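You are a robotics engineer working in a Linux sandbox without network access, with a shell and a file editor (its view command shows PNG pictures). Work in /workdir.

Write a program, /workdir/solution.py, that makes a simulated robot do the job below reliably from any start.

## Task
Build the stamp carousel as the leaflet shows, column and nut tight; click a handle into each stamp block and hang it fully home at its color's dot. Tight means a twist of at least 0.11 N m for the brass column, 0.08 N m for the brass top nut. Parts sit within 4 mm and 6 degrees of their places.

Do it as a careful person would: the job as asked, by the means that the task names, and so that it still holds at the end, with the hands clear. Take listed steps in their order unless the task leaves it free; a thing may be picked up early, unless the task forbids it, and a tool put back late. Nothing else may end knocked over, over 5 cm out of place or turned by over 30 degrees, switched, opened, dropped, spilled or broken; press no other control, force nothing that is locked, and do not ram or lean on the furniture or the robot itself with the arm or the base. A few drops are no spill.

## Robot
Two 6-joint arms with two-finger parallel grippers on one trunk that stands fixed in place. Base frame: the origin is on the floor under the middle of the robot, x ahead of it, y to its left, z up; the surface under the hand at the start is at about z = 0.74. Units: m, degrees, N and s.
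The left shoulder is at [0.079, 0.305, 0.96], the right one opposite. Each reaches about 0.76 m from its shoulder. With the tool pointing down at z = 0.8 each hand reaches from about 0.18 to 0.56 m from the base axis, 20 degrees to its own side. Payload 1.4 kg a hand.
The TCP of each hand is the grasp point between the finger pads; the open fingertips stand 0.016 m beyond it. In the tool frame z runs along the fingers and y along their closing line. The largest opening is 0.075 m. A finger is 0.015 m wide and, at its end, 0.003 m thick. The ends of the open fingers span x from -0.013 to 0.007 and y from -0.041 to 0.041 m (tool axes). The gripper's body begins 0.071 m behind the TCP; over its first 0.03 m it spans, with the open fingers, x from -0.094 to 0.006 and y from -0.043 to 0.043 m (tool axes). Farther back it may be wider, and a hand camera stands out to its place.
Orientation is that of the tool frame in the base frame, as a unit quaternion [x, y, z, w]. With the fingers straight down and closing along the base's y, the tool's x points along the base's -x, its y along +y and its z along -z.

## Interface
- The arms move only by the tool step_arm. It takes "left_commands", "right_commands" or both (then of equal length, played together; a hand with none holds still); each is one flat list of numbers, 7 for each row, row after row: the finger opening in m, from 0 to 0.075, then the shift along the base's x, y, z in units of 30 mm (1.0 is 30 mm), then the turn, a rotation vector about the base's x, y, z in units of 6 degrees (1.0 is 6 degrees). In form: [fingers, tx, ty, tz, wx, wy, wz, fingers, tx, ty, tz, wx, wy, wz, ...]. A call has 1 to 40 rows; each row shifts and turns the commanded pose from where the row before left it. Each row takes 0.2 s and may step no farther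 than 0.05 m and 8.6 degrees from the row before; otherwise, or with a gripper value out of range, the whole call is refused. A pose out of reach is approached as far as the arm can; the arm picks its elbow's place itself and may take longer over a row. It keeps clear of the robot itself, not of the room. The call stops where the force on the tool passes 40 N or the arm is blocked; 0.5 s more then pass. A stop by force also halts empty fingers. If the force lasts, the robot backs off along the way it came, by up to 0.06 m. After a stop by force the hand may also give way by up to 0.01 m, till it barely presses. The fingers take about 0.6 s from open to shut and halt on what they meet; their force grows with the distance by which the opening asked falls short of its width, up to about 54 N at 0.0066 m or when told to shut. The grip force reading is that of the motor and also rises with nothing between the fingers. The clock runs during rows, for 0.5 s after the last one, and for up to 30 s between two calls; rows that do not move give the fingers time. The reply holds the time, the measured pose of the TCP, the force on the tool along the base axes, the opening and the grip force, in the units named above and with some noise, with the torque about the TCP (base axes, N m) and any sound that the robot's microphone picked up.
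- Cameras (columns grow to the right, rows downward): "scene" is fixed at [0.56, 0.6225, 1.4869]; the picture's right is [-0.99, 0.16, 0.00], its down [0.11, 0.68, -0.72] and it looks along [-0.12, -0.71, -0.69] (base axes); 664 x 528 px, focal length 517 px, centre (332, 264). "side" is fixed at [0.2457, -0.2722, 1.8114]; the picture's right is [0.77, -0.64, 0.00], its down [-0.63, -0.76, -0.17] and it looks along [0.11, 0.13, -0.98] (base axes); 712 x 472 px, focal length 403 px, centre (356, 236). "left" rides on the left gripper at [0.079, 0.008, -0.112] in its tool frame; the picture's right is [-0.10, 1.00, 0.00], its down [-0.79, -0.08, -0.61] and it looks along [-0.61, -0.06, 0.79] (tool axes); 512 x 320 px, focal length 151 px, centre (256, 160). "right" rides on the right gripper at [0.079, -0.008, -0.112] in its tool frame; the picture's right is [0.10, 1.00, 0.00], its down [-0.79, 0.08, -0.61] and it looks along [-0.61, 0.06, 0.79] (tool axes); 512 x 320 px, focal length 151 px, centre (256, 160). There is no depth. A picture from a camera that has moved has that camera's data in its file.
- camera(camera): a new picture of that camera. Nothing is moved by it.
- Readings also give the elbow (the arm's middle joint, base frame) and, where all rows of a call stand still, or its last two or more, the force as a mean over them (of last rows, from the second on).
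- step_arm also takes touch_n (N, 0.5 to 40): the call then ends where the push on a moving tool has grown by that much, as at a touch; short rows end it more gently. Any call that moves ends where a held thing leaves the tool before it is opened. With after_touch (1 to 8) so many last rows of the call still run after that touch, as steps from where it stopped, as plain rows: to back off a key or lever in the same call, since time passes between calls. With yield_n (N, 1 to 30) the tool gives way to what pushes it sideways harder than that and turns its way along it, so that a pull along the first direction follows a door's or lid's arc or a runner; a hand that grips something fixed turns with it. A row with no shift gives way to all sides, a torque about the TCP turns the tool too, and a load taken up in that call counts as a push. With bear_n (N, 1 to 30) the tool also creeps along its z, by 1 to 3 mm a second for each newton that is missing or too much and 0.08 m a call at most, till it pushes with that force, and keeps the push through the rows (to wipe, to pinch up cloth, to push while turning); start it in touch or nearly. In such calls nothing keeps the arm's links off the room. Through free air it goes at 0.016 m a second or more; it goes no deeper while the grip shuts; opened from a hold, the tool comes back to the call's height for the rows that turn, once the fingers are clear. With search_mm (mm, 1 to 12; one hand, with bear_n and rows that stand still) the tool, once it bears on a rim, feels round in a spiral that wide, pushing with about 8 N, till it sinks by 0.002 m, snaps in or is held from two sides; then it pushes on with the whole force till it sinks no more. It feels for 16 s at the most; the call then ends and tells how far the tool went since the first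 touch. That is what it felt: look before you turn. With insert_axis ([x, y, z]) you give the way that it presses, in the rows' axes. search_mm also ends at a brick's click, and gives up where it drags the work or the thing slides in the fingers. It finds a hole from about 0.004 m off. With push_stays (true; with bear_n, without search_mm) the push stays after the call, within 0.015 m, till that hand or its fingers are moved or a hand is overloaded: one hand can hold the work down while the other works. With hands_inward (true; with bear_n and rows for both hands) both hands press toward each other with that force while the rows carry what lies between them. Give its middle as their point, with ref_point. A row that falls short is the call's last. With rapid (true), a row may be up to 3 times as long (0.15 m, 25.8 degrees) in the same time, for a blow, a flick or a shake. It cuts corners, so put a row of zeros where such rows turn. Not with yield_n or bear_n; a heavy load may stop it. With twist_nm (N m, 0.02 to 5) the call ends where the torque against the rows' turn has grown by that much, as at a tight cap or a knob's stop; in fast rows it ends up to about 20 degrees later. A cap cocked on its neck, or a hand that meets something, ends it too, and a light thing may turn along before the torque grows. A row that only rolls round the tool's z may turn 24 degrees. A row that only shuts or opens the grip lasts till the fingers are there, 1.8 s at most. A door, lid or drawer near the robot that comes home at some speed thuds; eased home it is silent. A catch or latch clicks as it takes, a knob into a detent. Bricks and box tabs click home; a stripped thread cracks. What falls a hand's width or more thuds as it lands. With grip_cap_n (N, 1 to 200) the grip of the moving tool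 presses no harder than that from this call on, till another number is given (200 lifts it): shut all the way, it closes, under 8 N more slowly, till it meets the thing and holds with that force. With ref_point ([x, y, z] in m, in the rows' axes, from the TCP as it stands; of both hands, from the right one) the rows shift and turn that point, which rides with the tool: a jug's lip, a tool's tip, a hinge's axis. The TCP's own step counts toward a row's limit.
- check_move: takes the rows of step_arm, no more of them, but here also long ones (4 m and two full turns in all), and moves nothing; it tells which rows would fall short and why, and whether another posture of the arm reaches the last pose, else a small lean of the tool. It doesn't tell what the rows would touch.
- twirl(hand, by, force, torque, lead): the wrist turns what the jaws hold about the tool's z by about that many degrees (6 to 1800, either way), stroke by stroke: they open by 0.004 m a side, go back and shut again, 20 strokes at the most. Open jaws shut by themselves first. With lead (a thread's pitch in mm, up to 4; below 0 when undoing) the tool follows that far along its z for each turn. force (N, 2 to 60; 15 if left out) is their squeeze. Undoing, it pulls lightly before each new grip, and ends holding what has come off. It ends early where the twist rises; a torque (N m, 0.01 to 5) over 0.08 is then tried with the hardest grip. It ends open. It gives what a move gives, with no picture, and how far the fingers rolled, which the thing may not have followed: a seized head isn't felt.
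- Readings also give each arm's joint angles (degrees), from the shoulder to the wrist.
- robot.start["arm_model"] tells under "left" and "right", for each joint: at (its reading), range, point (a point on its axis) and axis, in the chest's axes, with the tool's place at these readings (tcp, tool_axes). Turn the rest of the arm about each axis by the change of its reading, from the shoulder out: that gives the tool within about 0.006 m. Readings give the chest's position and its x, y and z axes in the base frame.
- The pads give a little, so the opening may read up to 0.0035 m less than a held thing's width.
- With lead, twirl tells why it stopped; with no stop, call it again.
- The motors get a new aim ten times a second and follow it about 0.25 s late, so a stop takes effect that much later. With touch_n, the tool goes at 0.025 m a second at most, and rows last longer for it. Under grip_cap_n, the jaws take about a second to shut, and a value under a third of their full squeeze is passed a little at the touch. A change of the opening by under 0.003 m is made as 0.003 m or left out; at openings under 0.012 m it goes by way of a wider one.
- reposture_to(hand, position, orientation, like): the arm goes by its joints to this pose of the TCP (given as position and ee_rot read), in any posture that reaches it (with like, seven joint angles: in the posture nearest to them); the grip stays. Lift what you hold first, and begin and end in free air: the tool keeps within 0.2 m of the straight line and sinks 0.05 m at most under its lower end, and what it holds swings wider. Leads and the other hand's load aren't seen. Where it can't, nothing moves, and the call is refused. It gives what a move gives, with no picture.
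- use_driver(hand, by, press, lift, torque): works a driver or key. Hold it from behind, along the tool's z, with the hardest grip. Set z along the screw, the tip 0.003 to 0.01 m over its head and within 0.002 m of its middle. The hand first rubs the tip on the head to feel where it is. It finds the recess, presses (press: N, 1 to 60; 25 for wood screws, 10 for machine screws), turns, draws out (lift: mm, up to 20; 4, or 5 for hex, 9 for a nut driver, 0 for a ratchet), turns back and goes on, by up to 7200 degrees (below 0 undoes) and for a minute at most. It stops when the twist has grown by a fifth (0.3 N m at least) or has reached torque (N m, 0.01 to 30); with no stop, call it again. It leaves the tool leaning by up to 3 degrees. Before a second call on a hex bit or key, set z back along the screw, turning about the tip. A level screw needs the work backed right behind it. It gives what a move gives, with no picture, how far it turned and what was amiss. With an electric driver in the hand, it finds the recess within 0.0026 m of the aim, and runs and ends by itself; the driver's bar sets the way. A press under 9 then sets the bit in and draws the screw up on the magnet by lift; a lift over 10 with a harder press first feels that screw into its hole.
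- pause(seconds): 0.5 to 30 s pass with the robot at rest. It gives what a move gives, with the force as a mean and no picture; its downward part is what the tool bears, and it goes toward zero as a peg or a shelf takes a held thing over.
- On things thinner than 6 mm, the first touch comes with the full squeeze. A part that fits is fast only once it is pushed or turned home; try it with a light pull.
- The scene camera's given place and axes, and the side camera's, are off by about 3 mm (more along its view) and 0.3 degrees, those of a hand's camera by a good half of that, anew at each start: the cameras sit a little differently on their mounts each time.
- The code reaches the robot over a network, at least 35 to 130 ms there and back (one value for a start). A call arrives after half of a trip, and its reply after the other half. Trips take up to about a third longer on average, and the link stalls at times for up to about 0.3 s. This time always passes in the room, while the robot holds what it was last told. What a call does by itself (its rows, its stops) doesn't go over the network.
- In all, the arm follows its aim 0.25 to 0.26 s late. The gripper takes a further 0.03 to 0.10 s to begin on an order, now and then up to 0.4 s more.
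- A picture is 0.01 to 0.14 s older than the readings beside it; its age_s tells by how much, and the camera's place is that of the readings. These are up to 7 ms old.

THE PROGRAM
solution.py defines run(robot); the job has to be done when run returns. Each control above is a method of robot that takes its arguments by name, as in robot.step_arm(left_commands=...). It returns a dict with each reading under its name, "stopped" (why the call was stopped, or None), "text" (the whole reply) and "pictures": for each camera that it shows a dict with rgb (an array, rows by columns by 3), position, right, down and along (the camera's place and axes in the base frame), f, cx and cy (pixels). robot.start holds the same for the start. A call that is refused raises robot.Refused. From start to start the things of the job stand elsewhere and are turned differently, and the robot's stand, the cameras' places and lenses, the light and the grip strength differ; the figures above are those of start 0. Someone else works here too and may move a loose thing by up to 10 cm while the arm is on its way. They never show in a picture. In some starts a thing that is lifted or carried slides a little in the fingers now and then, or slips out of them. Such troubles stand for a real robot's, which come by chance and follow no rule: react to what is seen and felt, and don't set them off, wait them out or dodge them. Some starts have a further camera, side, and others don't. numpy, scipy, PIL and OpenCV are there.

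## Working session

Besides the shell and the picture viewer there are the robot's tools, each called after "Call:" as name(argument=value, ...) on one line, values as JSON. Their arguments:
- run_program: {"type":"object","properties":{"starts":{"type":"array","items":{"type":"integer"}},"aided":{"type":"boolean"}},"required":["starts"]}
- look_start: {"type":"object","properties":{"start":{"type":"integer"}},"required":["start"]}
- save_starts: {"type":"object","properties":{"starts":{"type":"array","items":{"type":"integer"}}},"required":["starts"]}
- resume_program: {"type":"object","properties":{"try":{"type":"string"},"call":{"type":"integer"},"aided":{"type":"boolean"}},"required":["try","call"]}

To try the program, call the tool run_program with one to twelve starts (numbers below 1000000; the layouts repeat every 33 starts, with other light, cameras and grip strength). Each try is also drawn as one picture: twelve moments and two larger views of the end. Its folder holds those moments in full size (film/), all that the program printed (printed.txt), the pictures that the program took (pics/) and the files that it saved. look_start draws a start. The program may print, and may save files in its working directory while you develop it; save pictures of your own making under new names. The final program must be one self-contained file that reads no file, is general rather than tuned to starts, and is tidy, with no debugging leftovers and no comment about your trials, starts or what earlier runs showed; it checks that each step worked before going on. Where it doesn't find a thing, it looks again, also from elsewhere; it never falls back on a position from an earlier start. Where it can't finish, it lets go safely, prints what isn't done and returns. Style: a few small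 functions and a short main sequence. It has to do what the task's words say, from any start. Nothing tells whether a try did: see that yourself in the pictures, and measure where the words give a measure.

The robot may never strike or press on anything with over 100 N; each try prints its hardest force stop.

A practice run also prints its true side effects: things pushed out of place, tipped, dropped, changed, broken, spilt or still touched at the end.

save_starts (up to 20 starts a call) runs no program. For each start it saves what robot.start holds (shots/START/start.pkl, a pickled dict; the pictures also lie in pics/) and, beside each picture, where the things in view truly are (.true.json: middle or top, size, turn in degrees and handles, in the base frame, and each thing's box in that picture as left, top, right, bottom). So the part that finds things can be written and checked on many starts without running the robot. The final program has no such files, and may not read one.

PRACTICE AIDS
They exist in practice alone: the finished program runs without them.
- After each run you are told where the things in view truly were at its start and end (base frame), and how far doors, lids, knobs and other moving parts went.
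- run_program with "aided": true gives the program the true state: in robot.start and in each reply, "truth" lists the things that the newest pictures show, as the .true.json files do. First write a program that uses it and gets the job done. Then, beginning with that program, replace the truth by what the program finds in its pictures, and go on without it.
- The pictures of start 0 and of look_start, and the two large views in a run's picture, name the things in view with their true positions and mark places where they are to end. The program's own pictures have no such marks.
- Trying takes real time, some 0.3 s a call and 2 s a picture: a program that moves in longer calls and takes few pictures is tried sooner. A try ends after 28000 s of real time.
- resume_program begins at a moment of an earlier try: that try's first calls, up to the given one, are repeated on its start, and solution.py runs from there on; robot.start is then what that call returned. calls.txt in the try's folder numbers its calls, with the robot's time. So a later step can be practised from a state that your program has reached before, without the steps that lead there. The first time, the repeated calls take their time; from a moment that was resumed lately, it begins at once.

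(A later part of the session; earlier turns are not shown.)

```bash
cd /workdir; wc -l src/*.py; cat src/00_geometry.py src/10_calibration.py src/20_arm.py
```

```text
  205 src/00_geometry.py
  240 src/10_calibration.py
  202 src/20_arm.py
  195 src/30_shapes.py
  160 src/40_vision.py
  122 src/50_table.py
  196 src/60_plan.py
  339 src/70_skills.py
  172 src/80_job.py
   51 src/85_main.py
 1882 total
"""Builds the stamp carousel with two arms.

The hands' true poses come from matching the table's wood grain in the hand cameras against the
scene camera.  Parts are found by colour and measured by fitting their turned outlines to edges.
Poses are 4 x 4 matrices; a part's z runs up its axis from its bottom.
"""
from functools import lru_cache, partial
from itertools import product

import cv2
import numpy as np
from scipy.spatial import ConvexHull, cKDTree
from scipy.spatial.transform import Rotation

TABLE = 0.74
UP = np.array([0.0, 0.0, 1.0])
DOWN = np.diag([-1.0, 1.0, -1.0])
OPEN = 0.075
RANDOM = np.random.default_rng(0)


class Trouble(Exception):
    """A step did not work out."""


# ---------------------------------------------------------------- geometry

def unit(v):
    return v / (np.linalg.norm(v, axis=-1, keepdims=True) + 1e-12)


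def norm(v):
    return np.linalg.norm(v, axis=-1)


def turn(rotvec):
    return Rotation.from_rotvec(rotvec).as_matrix()


def rotvec(matrix):
    return Rotation.from_matrix(matrix[..., :3, :3]).as_rotvec()


def level(degrees):
    """Horizontal unit vectors with these bearings."""
    radians = np.radians(degrees)
    return np.stack([np.cos(radians), np.sin(radians), 0 * radians], -1)


def circle(count):
    return level(np.arange(count) * 360 / count)


def bearing(v):
    return np.degrees(np.arctan2(v[..., 1], v[..., 0]))


def angle(a, b):
    return np.degrees(np.arccos(np.clip((unit(a) * unit(b)).sum(-1), -1, 1)))


def swing(a, b):
    """The shortest rotation that takes direction a to direction b."""
    return turn(unit(np.cross(a, b + 1e-9)) * np.radians(angle(a, b))[..., None])


def attitude(yaw, lean=0.0, toward=0.0):
    """Tool axes: fingers down, turned by yaw, then leant so that they point toward a bearing."""
    return turn(np.radians(lean) * level(toward - 90)) @ turn(np.radians(yaw) * UP) @ DOWN


def frame(place=(0, 0, 0), axes=np.eye(3)):
    pose = np.zeros(np.broadcast_shapes(np.shape(place)[:-1], axes.shape[:-2]) + (4, 4))
    pose[..., :3, :3], pose[..., :3, 3], pose[..., 3, 3] = axes, place, 1
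    return pose


def spot(pose, height=0.0):
    """The point at a height along a pose's z."""
    return pose[..., :3, 3] + height * axis(pose)


def axis(pose):
    return pose[..., :3, 2]


def spin(degrees):
    """Turns about z."""
    return frame(axes=turn(np.multiply.outer(np.radians(degrees), UP)))


def pitch(degrees):
    """Turns about y."""
    return frame(axes=turn(np.multiply.outer(np.radians(degrees), [0, 1, 0])))


def inverse(pose):
    return np.linalg.inv(pose)


def carry(pose, points):
    """Points given in a pose's axes, as seen from outside."""
    return points @ np.swapaxes(pose[..., :3, :3], -1, -2) + pose[..., None, :3, 3]


def nudged(pose, change, pivot=0.0):
    """A pose shifted by change[:3] and turned by change[3:] about a point of its axis."""
    axes = turn(change[..., 3:]) @ pose[..., :3, :3]
    return frame(spot(pose, pivot) + change[..., :3] - pivot * axes[..., 2], axes)


def difference(goal, pose):
    """The change that takes a pose to the goal."""
    return np.concatenate([spot(goal) - spot(pose), rotvec(goal @ inverse(pose))], -1)


def at_height(p, z):
    return p * [1, 1, 0] + UP * z


# ---------------------------------------------------------------- pictures

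COLOURS = ['red', 'orange', 'yellow', 'green', 'blue', 'purple']

# Log ratios to the table's wood: spread of red/green and green/blue, then (brightness, red/green, green/blue)
# from shade to glare.
PALETTE = {
    'wood': [(.02, .03), (-1.1, -.13, -.27), (-.77, -.05, -.16), (-.54, -.02, -.08), (-.1, 0, 0), (.3, -.04, -.07)],
    'cork': [(.02, .03), (-.8, .02, -.09), (-.5, .04, -.02), (-.05, .06, .08), (.2, .04, .06)],
    'dark': [(.04, .045), (-1.4, -.32, -.46), (-.7, -.2, -.29), (0, -.14, -.18)],
    'walnut': [(.055, .05), (-1.3, -.02, -.35), (-.85, .09, -.2), (-.55, .1, -.13), (-.25, .03, -.14)],
    'brass': [(.045, .09), (-.9, .09, .06), (-.57, .11, .24), (-.2, .06, .31), (.2, -.02, .16), (.45, -.07, .04)],
    'red': [(.1, .05), (-1.1, .35, -.38), (-.8, .48, -.31), (-.55, .58, -.22), (-.3, .63, -.2), (0, .33, -.17)],
    'orange': [(.06, .1), (-1.0, .2, -.22), (-.75, .35, -.03), (-.55, .39, .13), (-.1, .34, .24), (.15, .22, .07)],
    'yellow': [(.03, .1), (-1.0, 0, -.08), (-.68, .05, .23), (-.3, .06, .45), (0, .05, .54), (.2, .03, .36)],
    'green': [(.08, .06), (-1.05, -.48, -.05), (-.55, -.54, .13), (-.25, -.57, .2), (0, -.36, .08)],
    'blue': [(.06, .05), (-1.05, -.44, -.6), (-.27, -.47, -.58), (0, -.3, -.44)],
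    'purple': [(.06, .08), (-.9, .12, -.63), (-.23, .19, -.66), (0, .07, -.45)]}


class View:
    """A picture with the pose of its camera, and each material's share in each pixel."""

    def __init__(self, picture):
        self.eye = np.array(picture['position'], float)
        self.axes = turn(rotvec(np.array([picture['right'], picture['down'], picture['along']], float).T))
        self.f = picture['f']
        self.centre = np.array([picture['cx'], picture['cy']]) - 0.5
        log = np.log(picture['rgb'].astype(np.float32) + 4)
        self.tones = np.dstack([log[..., :2] - log[..., 1:], log.mean(2)])
        self.wood = wood_pixels(self.tones)
        self.shares = material_shares(self.tones, self.wood)
        self.clear = np.ones(log.shape[:2], np.float32)

    def project(self, points):
        d = (points - self.eye) @ self.axes
        return self.centre + self.f * d[..., :2] / np.maximum(d[..., 2:], 1e-4)

    def cover(self, mask, corners):
        """Zeroes a mask where a convex solid shows."""
        if ((corners - self.eye) @ self.axes[:, 2]).min() > 0.01:
            cv2.fillConvexPoly(mask, cv2.convexHull(np.int32(self.project(corners) * 8)), 0, shift=3)

    def share(self, material, pixels):
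        return lookup(self.shares[material], pixels) / 255


def hit(eye, rays, z=TABLE):
    return eye + rays * (z - eye[..., 2:]) / np.minimum(rays[..., 2:], -1e-6)


def lookup(image, pixels, outside=0.0):
    """Bilinear samples of an image at pixels given as (..., 2)."""
    flat = np.clip(pixels, -99, 9999).astype(np.float32).reshape(-1, 2)
    padded = np.concatenate([flat, np.zeros((256 - len(flat) % 256, 2), np.float32)]).reshape(-1, 256, 2)
    found = cv2.remap(image, padded, None, cv2.INTER_LINEAR, borderValue=[outside] * 4)
    return found.reshape((-1,) + image.shape[2:])[:len(flat)].reshape(pixels.shape[:-1] + image.shape[2:])


def blur(image, sigma):
    return cv2.GaussianBlur(image, (0, 0), sigma)


def wood_pixels(tones):
    """The mask of bare table, known by the picture's main brownish tint."""
    tint = blur(tones[..., :2], 0.8)
    likely = (tint[..., 0] > 0.04) & (tint[..., 0] < 0.32) & (tint[..., 1] > 0.08) & (tint[..., 1] < 0.5)
    middle = np.median(tint[likely], axis=0) if likely.any() else np.array([0.14, 0.18])
    near = np.all(np.abs(tint - middle) < [0.07, 0.13], axis=-1).astype(np.uint8)
    return cv2.erode(cv2.medianBlur(near, 3), np.ones((5, 5)))


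def material_shares(tones, wood):
    lit = tones[wood > 0] if wood.any() else tones.reshape(-1, 3)
    lit = np.median(lit[lit[:, 2] >= np.median(lit[:, 2])], axis=0)
    red, green, bright = np.moveaxis(blur(tones, 0.6) - lit, -1, 0)
    odds = {}
    for material, (spread, *nodes) in PALETTE.items():
        levels, reds, greens = np.array(nodes).T
        miss = (((red - np.interp(bright, levels, reds)) / spread[0]) ** 2
                + ((green - np.interp(bright, levels, greens)) / spread[1]) ** 2
                + ((bright - np.clip(bright, levels[0], levels[-1])) / 0.15) ** 2)
        odds[material] = np.float32((1 + miss / 8) ** -5 / np.prod(spread))
    total = sum(odds.values()) + 1.0
    return {material: np.uint8(255 * value / total) for material, value in odds.items()}

# ---------------------------------------------------------------- arm model and its calibration

JOINTS = [0, 1, 3, 4, 5, 6]
OFFSET = np.radians([[0.4, -0.4, 0.6, 0.0, 1.0, 0.0], [0.5, 0.7, 0.7, 2.2, 2.0, 2.5]])      # mean and doubt
FLEX = np.radians([[0.0, 0.05, -0.04, 0.45, 1.0, 0.1], [0.001, 0.02, 0.05, 0.1, 0.2, 0.2]])     # per N m
WORKING = np.radians([15.0, 30.0, 95.0, 55.0, 90.0, 0.0])


class Chain:
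    """Forward and inverse kinematics of one arm, in radians."""

    def __init__(self, model, chest):
        self.zero = np.radians(model['at'])[JOINTS]
        self.limits = np.radians(model['range'])[JOINTS].T
        self.points = np.array(model['point'])[JOINTS] + chest
        self.axes = unit(np.array(model['axis'])[JOINTS])
        self.tcp = np.array(model['tcp']) + chest
        self.tool = turn(rotvec(np.array(model['tool_axes']).T))
        tcp, tool, points, axes = self.frames(np.radians([0, 0, 90, 0, 90, 0]))
        wrist = at_height(points[4], points[3, 2])
        self.root, self.mirror = at_height(points[0], points[1, 2]), np.sign(axes[0, 2])
        self.shoulder, self.upper = norm(points[1] - self.root), norm(points[2] - points[1])
        self.fore, self.link, self.lever = points[3] - points[2], norm(wrist - points[3]), (tcp - wrist) @ tool

    def frames(self, q):
        """The tool's place and axes, and a point on each joint's axis with its direction."""
        R, t, points, axes = np.eye(3), np.zeros(3), [], []
        for point, axis, step in zip(self.points, self.axes, turn(self.axes * (q - self.zero)[:, None])):
            points.append(R @ point + t)
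            axes.append(R @ axis)
            R = R @ step
            t = points[-1] - R @ point
        return R @ self.tcp + t, R @ self.tool, np.array(points), np.array(axes)

    def pose(self, q):
        return frame(*self.frames(q)[:2])

    def solve(self, tool):
        """The joint angles for tool poses; nan where they are out of reach."""
        x, y, z = np.moveaxis(tool[..., :3, :3], -1, 0)
        wrist = spot(tool) - tool[..., :3, :3] @ self.lever - self.root
        outward = level(bearing(wrist))
        dip = np.arctan2(-z[..., 2], (z * outward).sum(-1))
        far = norm(wrist[..., :2]) - self.shoulder - self.link * np.cos(dip)
        high = wrist[..., 2] + self.link * np.sin(dip)
        span, upper, fore = np.hypot(far, high), self.upper, norm(self.fore)
        with np.errstate(invalid='ignore'):
            lift = np.pi / 2 - np.arctan2(high, far) - np.arccos((upper ** 2 + span ** 2 - fore ** 2) / (2 * upper * span))
            elbow = np.arccos((span ** 2 - upper ** 2 - fore ** 2) / (2 * upper * fore)) + np.arctan2(*self.fore[::-2])
        over = np.sin(dip)[..., None] * outward + np.cos(dip)[..., None] * UP
        aside = np.arcsin(np.clip((np.cross(z, UP) * outward).sum(-1), -1, 1))
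        roll = np.arctan2((y * over).sum(-1), -(x * over).sum(-1))
        return np.stack([self.mirror * np.radians(bearing(wrist)), lift, elbow, dip - lift - elbow + np.pi / 2,
                         np.pi / 2 - self.mirror * aside, self.mirror * roll], -1)

    def load(self, q):
        """Rough gravity torque on each joint."""
        p, R, points, axes = self.frames(q)
        centres = np.array([points[0], (points[1] + points[2]) / 2, (points[2] + points[3]) / 2,
                            points[4], points[5], p + R @ [-0.035, 0, -0.1]])
        weights = 9.8 * np.array([0, 1.3, 1.0, 0.45, 0.4, 0.7])
        levers = (weights[None, :, None] * (centres[None] - points[:, None]) * np.triu(np.ones((6, 6)))[..., None])
        return (np.cross(levers.sum(1), -UP) * axes).sum(1)


class Grain:
    """The table's wood grain as the scene camera shows it from above."""
    CELL = 0.002

    def __init__(self, view):
        self.eye = view.eye.copy()
        grid = self.grid([0.15, -0.95], [0.95, 0.85])
        self.corner = grid[0, 0, :2]
        self.layers = np.zeros(grid.shape[:2] + (4,), np.float32)
        self.add(view)

    def add(self, view):
        """Fills in what the scene camera did not show so far."""
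        grain, seen = self.stripes(view, self.grid([0.15, -0.95], [0.95, 0.85]))
        layers = np.dstack([grain, seen, *np.gradient(grain, self.CELL)])
        new = (cv2.erode(seen, np.ones((3, 3))) > 0) & (self.layers[..., 1] == 0)
        self.layers[new] = layers[new]

    @classmethod
    def grid(cls, low, high):
        x, y = np.meshgrid(*[np.arange(a, b, cls.CELL) for a, b in zip(low, high)], indexing='ij')
        return np.dstack([x, y, np.full_like(x, TABLE)])

    @staticmethod
    def stripes(view, grid):
        both = lookup(np.dstack([view.tones[..., 2], view.wood]), view.project(grid))
        seen = (both[..., 1] > 0.99).astype(np.float32)
        fine, coarse = [blur(both[..., 0] * seen, s) / (blur(seen, s) + 1e-4) for s in (1.0, 4.0)]
        grain = (fine - coarse) * seen
        return grain / (np.sqrt(blur(grain ** 2, 8) / (blur(seen, 8) + 1e-3)) + 0.005), seen

    def samples(self, view, count):
        """Rays to bare table near a hand camera, with the grain seen along them."""
        grid = self.grid(view.eye[:2] - 0.36, view.eye[:2] + 0.36)
        grain, seen = self.stripes(view, grid)
        rays = grid - view.eye
        reach = np.linalg.norm(rays, axis=-1)
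        good = (cv2.erode(seen, np.ones((3, 3))) > 0) & (reach < 0.45) & (rays[..., 2] < -0.3 * reach)
        pick = np.random.default_rng(0).permutation(good.sum())[:count]
        return rays[good][pick], grain[good][pick], good.sum()

    def at(self, points, error):
        """Grain, validity and slope at table points, given the scene camera's error."""
        seen = hit(self.eye, (points - self.eye - error[:3]) @ turn(error[3:]))
        return lookup(self.layers, ((seen[..., :2] - self.corner) / self.CELL)[..., ::-1])

    def match(self, eye, rays, grain, error):
        """Correlation, and normal equations for a shift and turn of the hand camera and of the scene camera."""
        points = hit(eye, rays)
        found = self.at(points, error)
        good = found[:, 1] > 0.99
        if good.sum() < 200:
            return 0.0, np.zeros((12, 12)), np.zeros(12)
        points, found, grain = points[good], found[good], grain[good]
        columns = []
        for origin, sign in ((eye, 1), (self.eye, -1)):
            d = points - origin
            slope = np.c_[found[:, 2:], -(found[:, 2:] * d[:, :2]).sum(1) / d[:, 2]] * sign
            columns += [slope, np.cross(d, slope)]
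        J, miss = np.hstack(columns), grain - found[:, 0]
        weighted = J.T / (1 + (miss / 0.7) ** 2) / 6
        return np.corrcoef(grain, found[:, 0])[0, 1], weighted @ J, weighted @ miss

    def polish(self, eye, rays, grain, error, x, doubt, rounds):
        """Refines a shift and turn x of the camera whose inverse covariance is doubt."""
        for _ in range(rounds):
            score, H, g = self.match(eye + x[:3], rays @ turn(x[3:]).T, grain, error)
< truncated lines 351-363 >
...transpose(0, 2, 1))
        order = np.argsort(-self.at(points, error)[..., 0] @ grain[:400])[:tries // 400 + 2]
        fits = [self.polish(view.eye, rays[:1200], grain[:1200], error, guesses[i], doubt, 5) for i in order]
        score, x = self.polish(view.eye, rays, grain, error, max(fits, key=lambda f: f[0])[1], doubt, 5)
        return x if score > 0.78 else None


class Calibration:
    """Kalman filter over the scene camera's error and each arm's offsets, sag, camera mount and base."""
    STRAY = np.diag([0.0006] * 3 + [np.radians(0.15)] * 3) ** 2      # what the model leaves open in one pose
    SLOTS = {'left': slice(6, 27), 'right': slice(27, 48)}

    def __init__(self, chains):
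        self.grain = None
        self.state = np.zeros(48)
        self.covariance = np.diag(np.r_[[0.004] * 3, [0.005] * 3, np.zeros(42)] ** 2)
        for name, slot in self.SLOTS.items():
            p, _, points, axes = chains[name].frames(WORKING)
            tied = np.eye(21)
            tied[18:, :6] = -np.cross(axes, p - points).T       # the offsets hardly move the fingertips
            doubt = np.r_[OFFSET[1], FLEX[1], [0.0012] * 3, [0.003] * 3, [0.004] * 3]
            self.state[slot] = tied @ np.r_[OFFSET[0], FLEX[0], np.zeros(9)]
            self.covariance[slot, slot] = tied @ np.diag(doubt ** 2) @ tied.T

    def bend(self, arm, q):
        """How far the links lie from where the motors read."""
        values = self.state[self.SLOTS[arm.name]]
        return values[:6] + values[6:12] * arm.chain.load(q)

    def base(self, arm):
        return self.state[self.SLOTS[arm.name]][18:]

    def pose(self, arm, q):
        return frame(self.base(arm)) @ arm.chain.pose(q + self.bend(arm, q))

    def freeze(self, views):
        """Fixes the scene camera's error, and with it the frame to measure in; moves earlier views into that frame."""
        known = np.linalg.solve(self.covariance[:6, :6] + 1e-12 * np.eye(6), self.covariance[:6])
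        self.covariance = self.covariance - self.covariance[:, :6] @ known
        for view in views:
            x = self.grain.register(view, self.state[:6], np.diag([0.004] * 3 + [0.006] * 3) ** 2)
            if x is not None:
                view.eye, view.axes = view.eye + x[:3], turn(x[3:]) @ view.axes

    def place_scene(self, view):
        view.eye = view.eye + self.state[:3]
        view.axes = turn(self.state[3:6]) @ view.axes

    def predict(self, arm, view, mount):
        """Sets a hand's view to the modelled pose; returns that pose's derivative by the state."""
        slot = self.SLOTS[arm.name]
        values = self.state[slot]
        p, R, points, axes = arm.chain.frames(arm.q + self.bend(arm, arm.q))
        eye = p + R @ (mount[0] + values[12:15])
        view.eye, view.axes = eye + values[18:], R @ turn(values[15:18]) @ mount[1]
        joints = np.r_[np.cross(axes, eye - points).T, axes.T]
        J = np.zeros((6, len(self.state)))
        J[:, slot] = np.c_[joints, joints * arm.chain.load(arm.q), np.kron(np.eye(2), R), np.eye(6, 3)]
        return J

    def spread(self, J):
        """Covariance of a hand camera's pose against the grain map."""
        J = J.copy()
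        J[:, :6] -= np.eye(6)
        J[:3, 3:6] -= np.cross(np.eye(3), [0.4, 0, TABLE] - self.grain.eye).T
        return J @ self.covariance @ J.T

    def place_hand(self, arm, view):
        """Gives a hand's view its true pose and learns from it; returns what the model misses, or None."""
        p, R = arm.chain.frames(arm.q)[:2]
        mount = R.T @ (view.eye - p), R.T @ view.axes
        J = self.predict(arm, view, mount)
        for stray in (self.STRAY, 30 * self.STRAY):     # a stretched arm lies farther off the model
            x = self.grain.register(view, self.state[:6], self.spread(J) + 6 * stray)
            if x is not None:
                break
        else:
            return None
        eye, axes = view.eye, view.axes = view.eye + x[:3], turn(x[3:]) @ view.axes
        _, H, g = self.grain.match(eye, *self.grain.samples(view, 6000)[:2], self.state[:6])
        before, n = self.state.copy(), len(self.state)
        prior = np.linalg.inv(np.block([[self.covariance, np.zeros((n, 6))], [np.zeros((6, n)), stray]]))
        for _ in range(2):
            J = self.predict(arm, view, mount)
            off = np.r_[view.eye - eye, rotvec(view.axes @ axes.T)] - J @ (self.state - before)
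            A = np.r_[np.c_[J, np.eye(6)], np.eye(6, n + 6)]
            covariance = np.linalg.inv(A.T @ H @ A + prior)
            step = covariance @ A.T @ (g - H[:, :6] @ off)
            self.state = before + step[:n]
        self.covariance = covariance[:n, :n]
        self.predict(arm, view, mount)
        shift = step[n:n + 3] + np.cross(step[n + 3:], spot(self.pose(arm, arm.q)) - view.eye)
        view.eye, view.axes = view.eye + step[n:n + 3], turn(step[n + 3:]) @ view.axes
        return np.r_[shift, step[n + 3:]]



# ---------------------------------------------------------------- moving an arm

SLACK = np.radians([[0.2, 0.25, 0.42, 0.24, 0.35, 0.3], [0, 0.04, 0, 0, 0, 0]])     # half dead band, and more per N m
STIFFNESS = np.array([80.0, 80.0, 80.0, 10.0, 10.0, 10.0])      # N m per radian


def eased(count):
    """Shares of a way for rows that start and end gently."""
    speeds = np.minimum(np.minimum(np.arange(count), np.arange(count)[::-1]) + 1, 4)
    return np.cumsum(speeds) / speeds.sum()


def body_gap(tools):
    """How far fingertips, camera, gripper and wrist stay from where the robot keeps them off its plate and shoulders."""
    points = carry(tools, np.array([[0, 0, 0.01], [0.09, 0, -0.12], [-0.09, 0, -0.07], [-0.044, 0, -0.2]]))
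    plate = norm(np.maximum(points[..., ::2] - [0.14, 0.84], 0)) - 0.06
    shoulders = norm(np.maximum(np.abs(np.abs(points) - [0.06, 0.3, 0.5]) - [0, 0, 0.5], 0)) - 0.08
    return np.min([plate, shoulders, points[..., 0] - 0.05], (0, -1))


class Arm:
    """Moves one hand by its true pose, making up for the joints' friction and give."""

    def __init__(self, rig, name):
        self.rig, self.name = rig, name
        self.sign = 1 if name == 'left' else -1
        self.chain = Chain(rig.robot.start['arm_model'][name], np.array(rig.robot.start['chest position']))
        self.side = np.zeros(6)         # where the motors' aim stands within the dead bands
        self.push = np.zeros(3)         # the force that the hand is to exert
        self.fix = np.eye(4)            # what the model missed in the last picture, in tool axes
        self.opening = OPEN
        self.load = self.hold = None        # the part in the hand, and how it is held
        self.mishaps = []       # poses at which something went wrong
        self.home = frame([0.22, 0.35 * self.sign, 0.95], attitude(0))
        self.read(rig.robot.start)

    @property
    def other(self):
        return self.rig.arms[self.sign > 0]

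    def read(self, reply):
        q = np.radians(reply[self.name + '_joint angles'])[JOINTS]
        p, R, points, axes = self.chain.frames(q)
        read = Rotation.from_quat(reply[self.name + '_ee_rot']).as_matrix()
        J = np.r_[15 * np.cross(axes, p - points).T, axes.T, np.eye(6)]
        miss = np.r_[15 * (reply[self.name + '_position'] - p), rotvec(read @ R.T), np.zeros(6)]
        self.q = q + np.linalg.lstsq(J, miss, rcond=None)[0]        # both readings are rounded
        self.width = reply[self.name + '_grip_width']
        self.force = np.array(reply[self.name + '_ft_force'])
        self.torque = np.array(reply[self.name + '_ft_torque'])

    def pose(self, q=None):
        return self.rig.calibration.pose(self, self.q if q is None else q) @ self.fix

    def links(self, tool):
        return self.chain.solve(frame(-self.rig.calibration.base(self)) @ tool @ inverse(self.fix))

    def joints(self, tool):
        """Motor angles that bring the hand truly to a pose."""
        q = links = self.links(tool)
        if np.isnan(links).any():
            raise Trouble(f'the {self.name} hand cannot reach {np.round(spot(tool), 3)}')
        for _ in range(2):
            q = links - self.rig.calibration.bend(self, q)
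        return q

    def room(self, tools):
        """How many degrees the joints stay from their limits, from a straight elbow and from the body at these poses."""
        links = self.links(tools)
        q = links - self.rig.calibration.bend(self, WORKING)
        room = np.minimum(q - self.chain.limits[0], self.chain.limits[1] - q).min(-1)
        elbow = np.degrees(np.minimum(links, self.chain.solve(tools))[..., 2])
        return np.nan_to_num(np.min([np.degrees(room), (elbow - 22) / 2.5, 500 * body_gap(tools)], 0), nan=-90)

    def straight(self, goal, step=0.02):
        """Motor angles along a straight line to a pose."""
        start, turns = self.pose(), np.degrees(np.abs(self.joints(goal) - self.q)) / [2, 1.5, 2, 3, 4, 5]
        change = difference(goal, start)
        return [self.joints(nudged(start, change * share)) for share in eased(int(max(norm(change[:3]) / step, *turns)) + 2)]

    def slack(self, q):
        return SLACK[0] + SLACK[1] * np.abs(self.chain.load(q))

    def aim(self, q):
        """The commanded pose that holds the arm at q against friction and the push."""
        p, _, points, axes = self.chain.frames(q)
        return self.chain.pose(q + self.side * self.slack(q) + np.cross(axes, p - points) @ self.push / STIFFNESS)

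    def rows(self, path, push=None):
        """Rows of step_arm for a path of motor angles, along which the push changes evenly."""
        rows, before, aim = [], self.q, self.aim(self.q)
        for q, force in zip(path, np.linspace(self.push, self.push if push is None else push, len(path) + 1)[1:]):
            self.side, self.push = np.clip(self.side + (q - before) / np.radians(0.12), -1, 1), force
            change = difference(self.aim(q), aim)
            shift, twist = change[:3], np.degrees(change[3:])
            count = int(max(norm(shift) / 0.049, norm(twist) / 8.5)) + 1
            rows += [[self.opening, *(shift / 0.03 / count), *(twist / 6 / count)]] * count
            before, aim = q, nudged(aim, change)
        return rows

    def play(self, rows, **options):
        """Runs rows; returns why they were stopped, or None."""
        for first in range(0, len(rows), 40):
            commands = [float(x) for x in np.ravel(rows[first:first + 40])]
            reply = self.rig.call('step_arm', **{self.name + '_commands': commands}, **options)
            if reply['stopped'] or 'out of reach' in reply['text']:
                self.side = np.zeros(6)
                return reply['stopped'] or 'out of reach'
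        return None

    def follow(self, path, push=None):
        stopped = self.play(self.rows(path, push))
        if stopped:
            raise Trouble(f'the {self.name} arm stopped: {stopped}')
        self.side = np.clip(self.side + (path[-1] - self.q) / self.slack(self.q), -1, 1)

    def line(self, goal, step=0.02):
        self.follow(self.straight(goal, step))

    def press(self, push):
        """Changes the force that the hand exerts, staying where it is."""
        if norm(push - self.push):
            self.follow([self.q] * (int(norm(push - self.push) / 2) + 1), push)

    def settle(self, goal, within, tip, along):
        """Nudges a point of the hand until it is that near its goal across a direction, and within 2 mm along it.
        Returns False where something is in the way."""
        asked, target = np.zeros(3), carry(goal, tip[None])[0]
        start = carry(self.pose(), tip[None])[0]
        for count in range(10):
            at = carry(self.pose(), tip[None])[0]
            if norm(asked - (at - start)) > 0.025:
                self.line(frame(at - start - asked) @ self.pose())
                return norm(target - at) < 0.007
            _, _, points, axes = self.chain.frames(self.q)
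            moves, miss, across = np.cross(axes, at - points), target - at, np.eye(3) - np.outer(along, along)
            if norm(miss) > 0.006 or norm(difference(goal, self.pose())[3:]) > np.radians(2.5 + count / 4):
                asked += miss
                self.line(goal, 0.005)
                continue
            if abs(miss @ along) > 0.002 * (1 + count / 8):
                steps = [np.linalg.pinv(moves.T * np.isin(range(6), (big, 3, 4)), 0.1) @ miss for big in (1, 2)]
                step = min(steps, key=lambda step: norm(step @ moves - miss) + 0.05 * norm(step))
            elif norm(across @ miss) > within * (1 + count / 8):
                step = np.linalg.pinv(across @ moves.T * np.isin(range(6), (3, 4)), 0.3) @ miss     # the wrist sticks least
            else:
                break
            asked += step @ moves
            self.follow([self.q + step / 2, self.q + step])
        return True

    def grip(self, opening, force=200):
        self.opening = opening
        self.play([[opening, 0, 0, 0, 0, 0, 0]], grip_cap_n=force)

    def look(self):
        """A picture of the hand's camera with its true pose."""
        view = View(self.rig.robot.camera(camera=self.name)['pictures'][self.name])
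        change = self.rig.calibration.place_hand(self, view)
        model = self.rig.calibration.pose(self, self.q)
        self.fix = np.eye(4) if change is None else inverse(model) @ nudged(model, change)
        return self.rig.mask_hands(view)


class Rig:
    """The robot with its two arms and their calibration, and what it knows of the table and the parts."""

    def __init__(self, robot):
        self.robot = robot
        self.arms = self.left, self.right = Arm(self, 'left'), Arm(self, 'right')
        self.calibration = Calibration({arm.name: arm.chain for arm in self.arms})
        self.table = self.builder = self.site = None
        self.parts, self.heard = [], ''
        self.stock = ['foot', 'column', 'wheel', 'nut'] + [f'{colour} block' for colour in COLOURS] + ['handle'] * 6

    def call(self, control, **arguments):
        try:
            reply = getattr(self.robot, control)(**arguments)
        except self.robot.Refused as refusal:
            raise Trouble(f'{control} was refused: {refusal}')
        for arm in self.arms:
            arm.read(reply)
        self.heard += ' '.join(line for line in reply['text'].split('\n') if line.startswith('heard'))
        return reply

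    def mask_hands(self, view):
        for arm in self.arms:
            for piece in hand(arm.width).pieces:
                view.cover(view.clear, carry(arm.pose(), piece))
        view.clear = cv2.erode(view.clear, np.ones((3, 3)))
        return view

    def scene(self):
        view = View(self.robot.camera(camera='scene')['pictures']['scene'])
        if self.calibration.grain is None:
            self.calibration.grain = Grain(view)
        else:
            self.calibration.grain.add(view)
        self.calibration.place_scene(view)
        return self.mask_hands(view)
```

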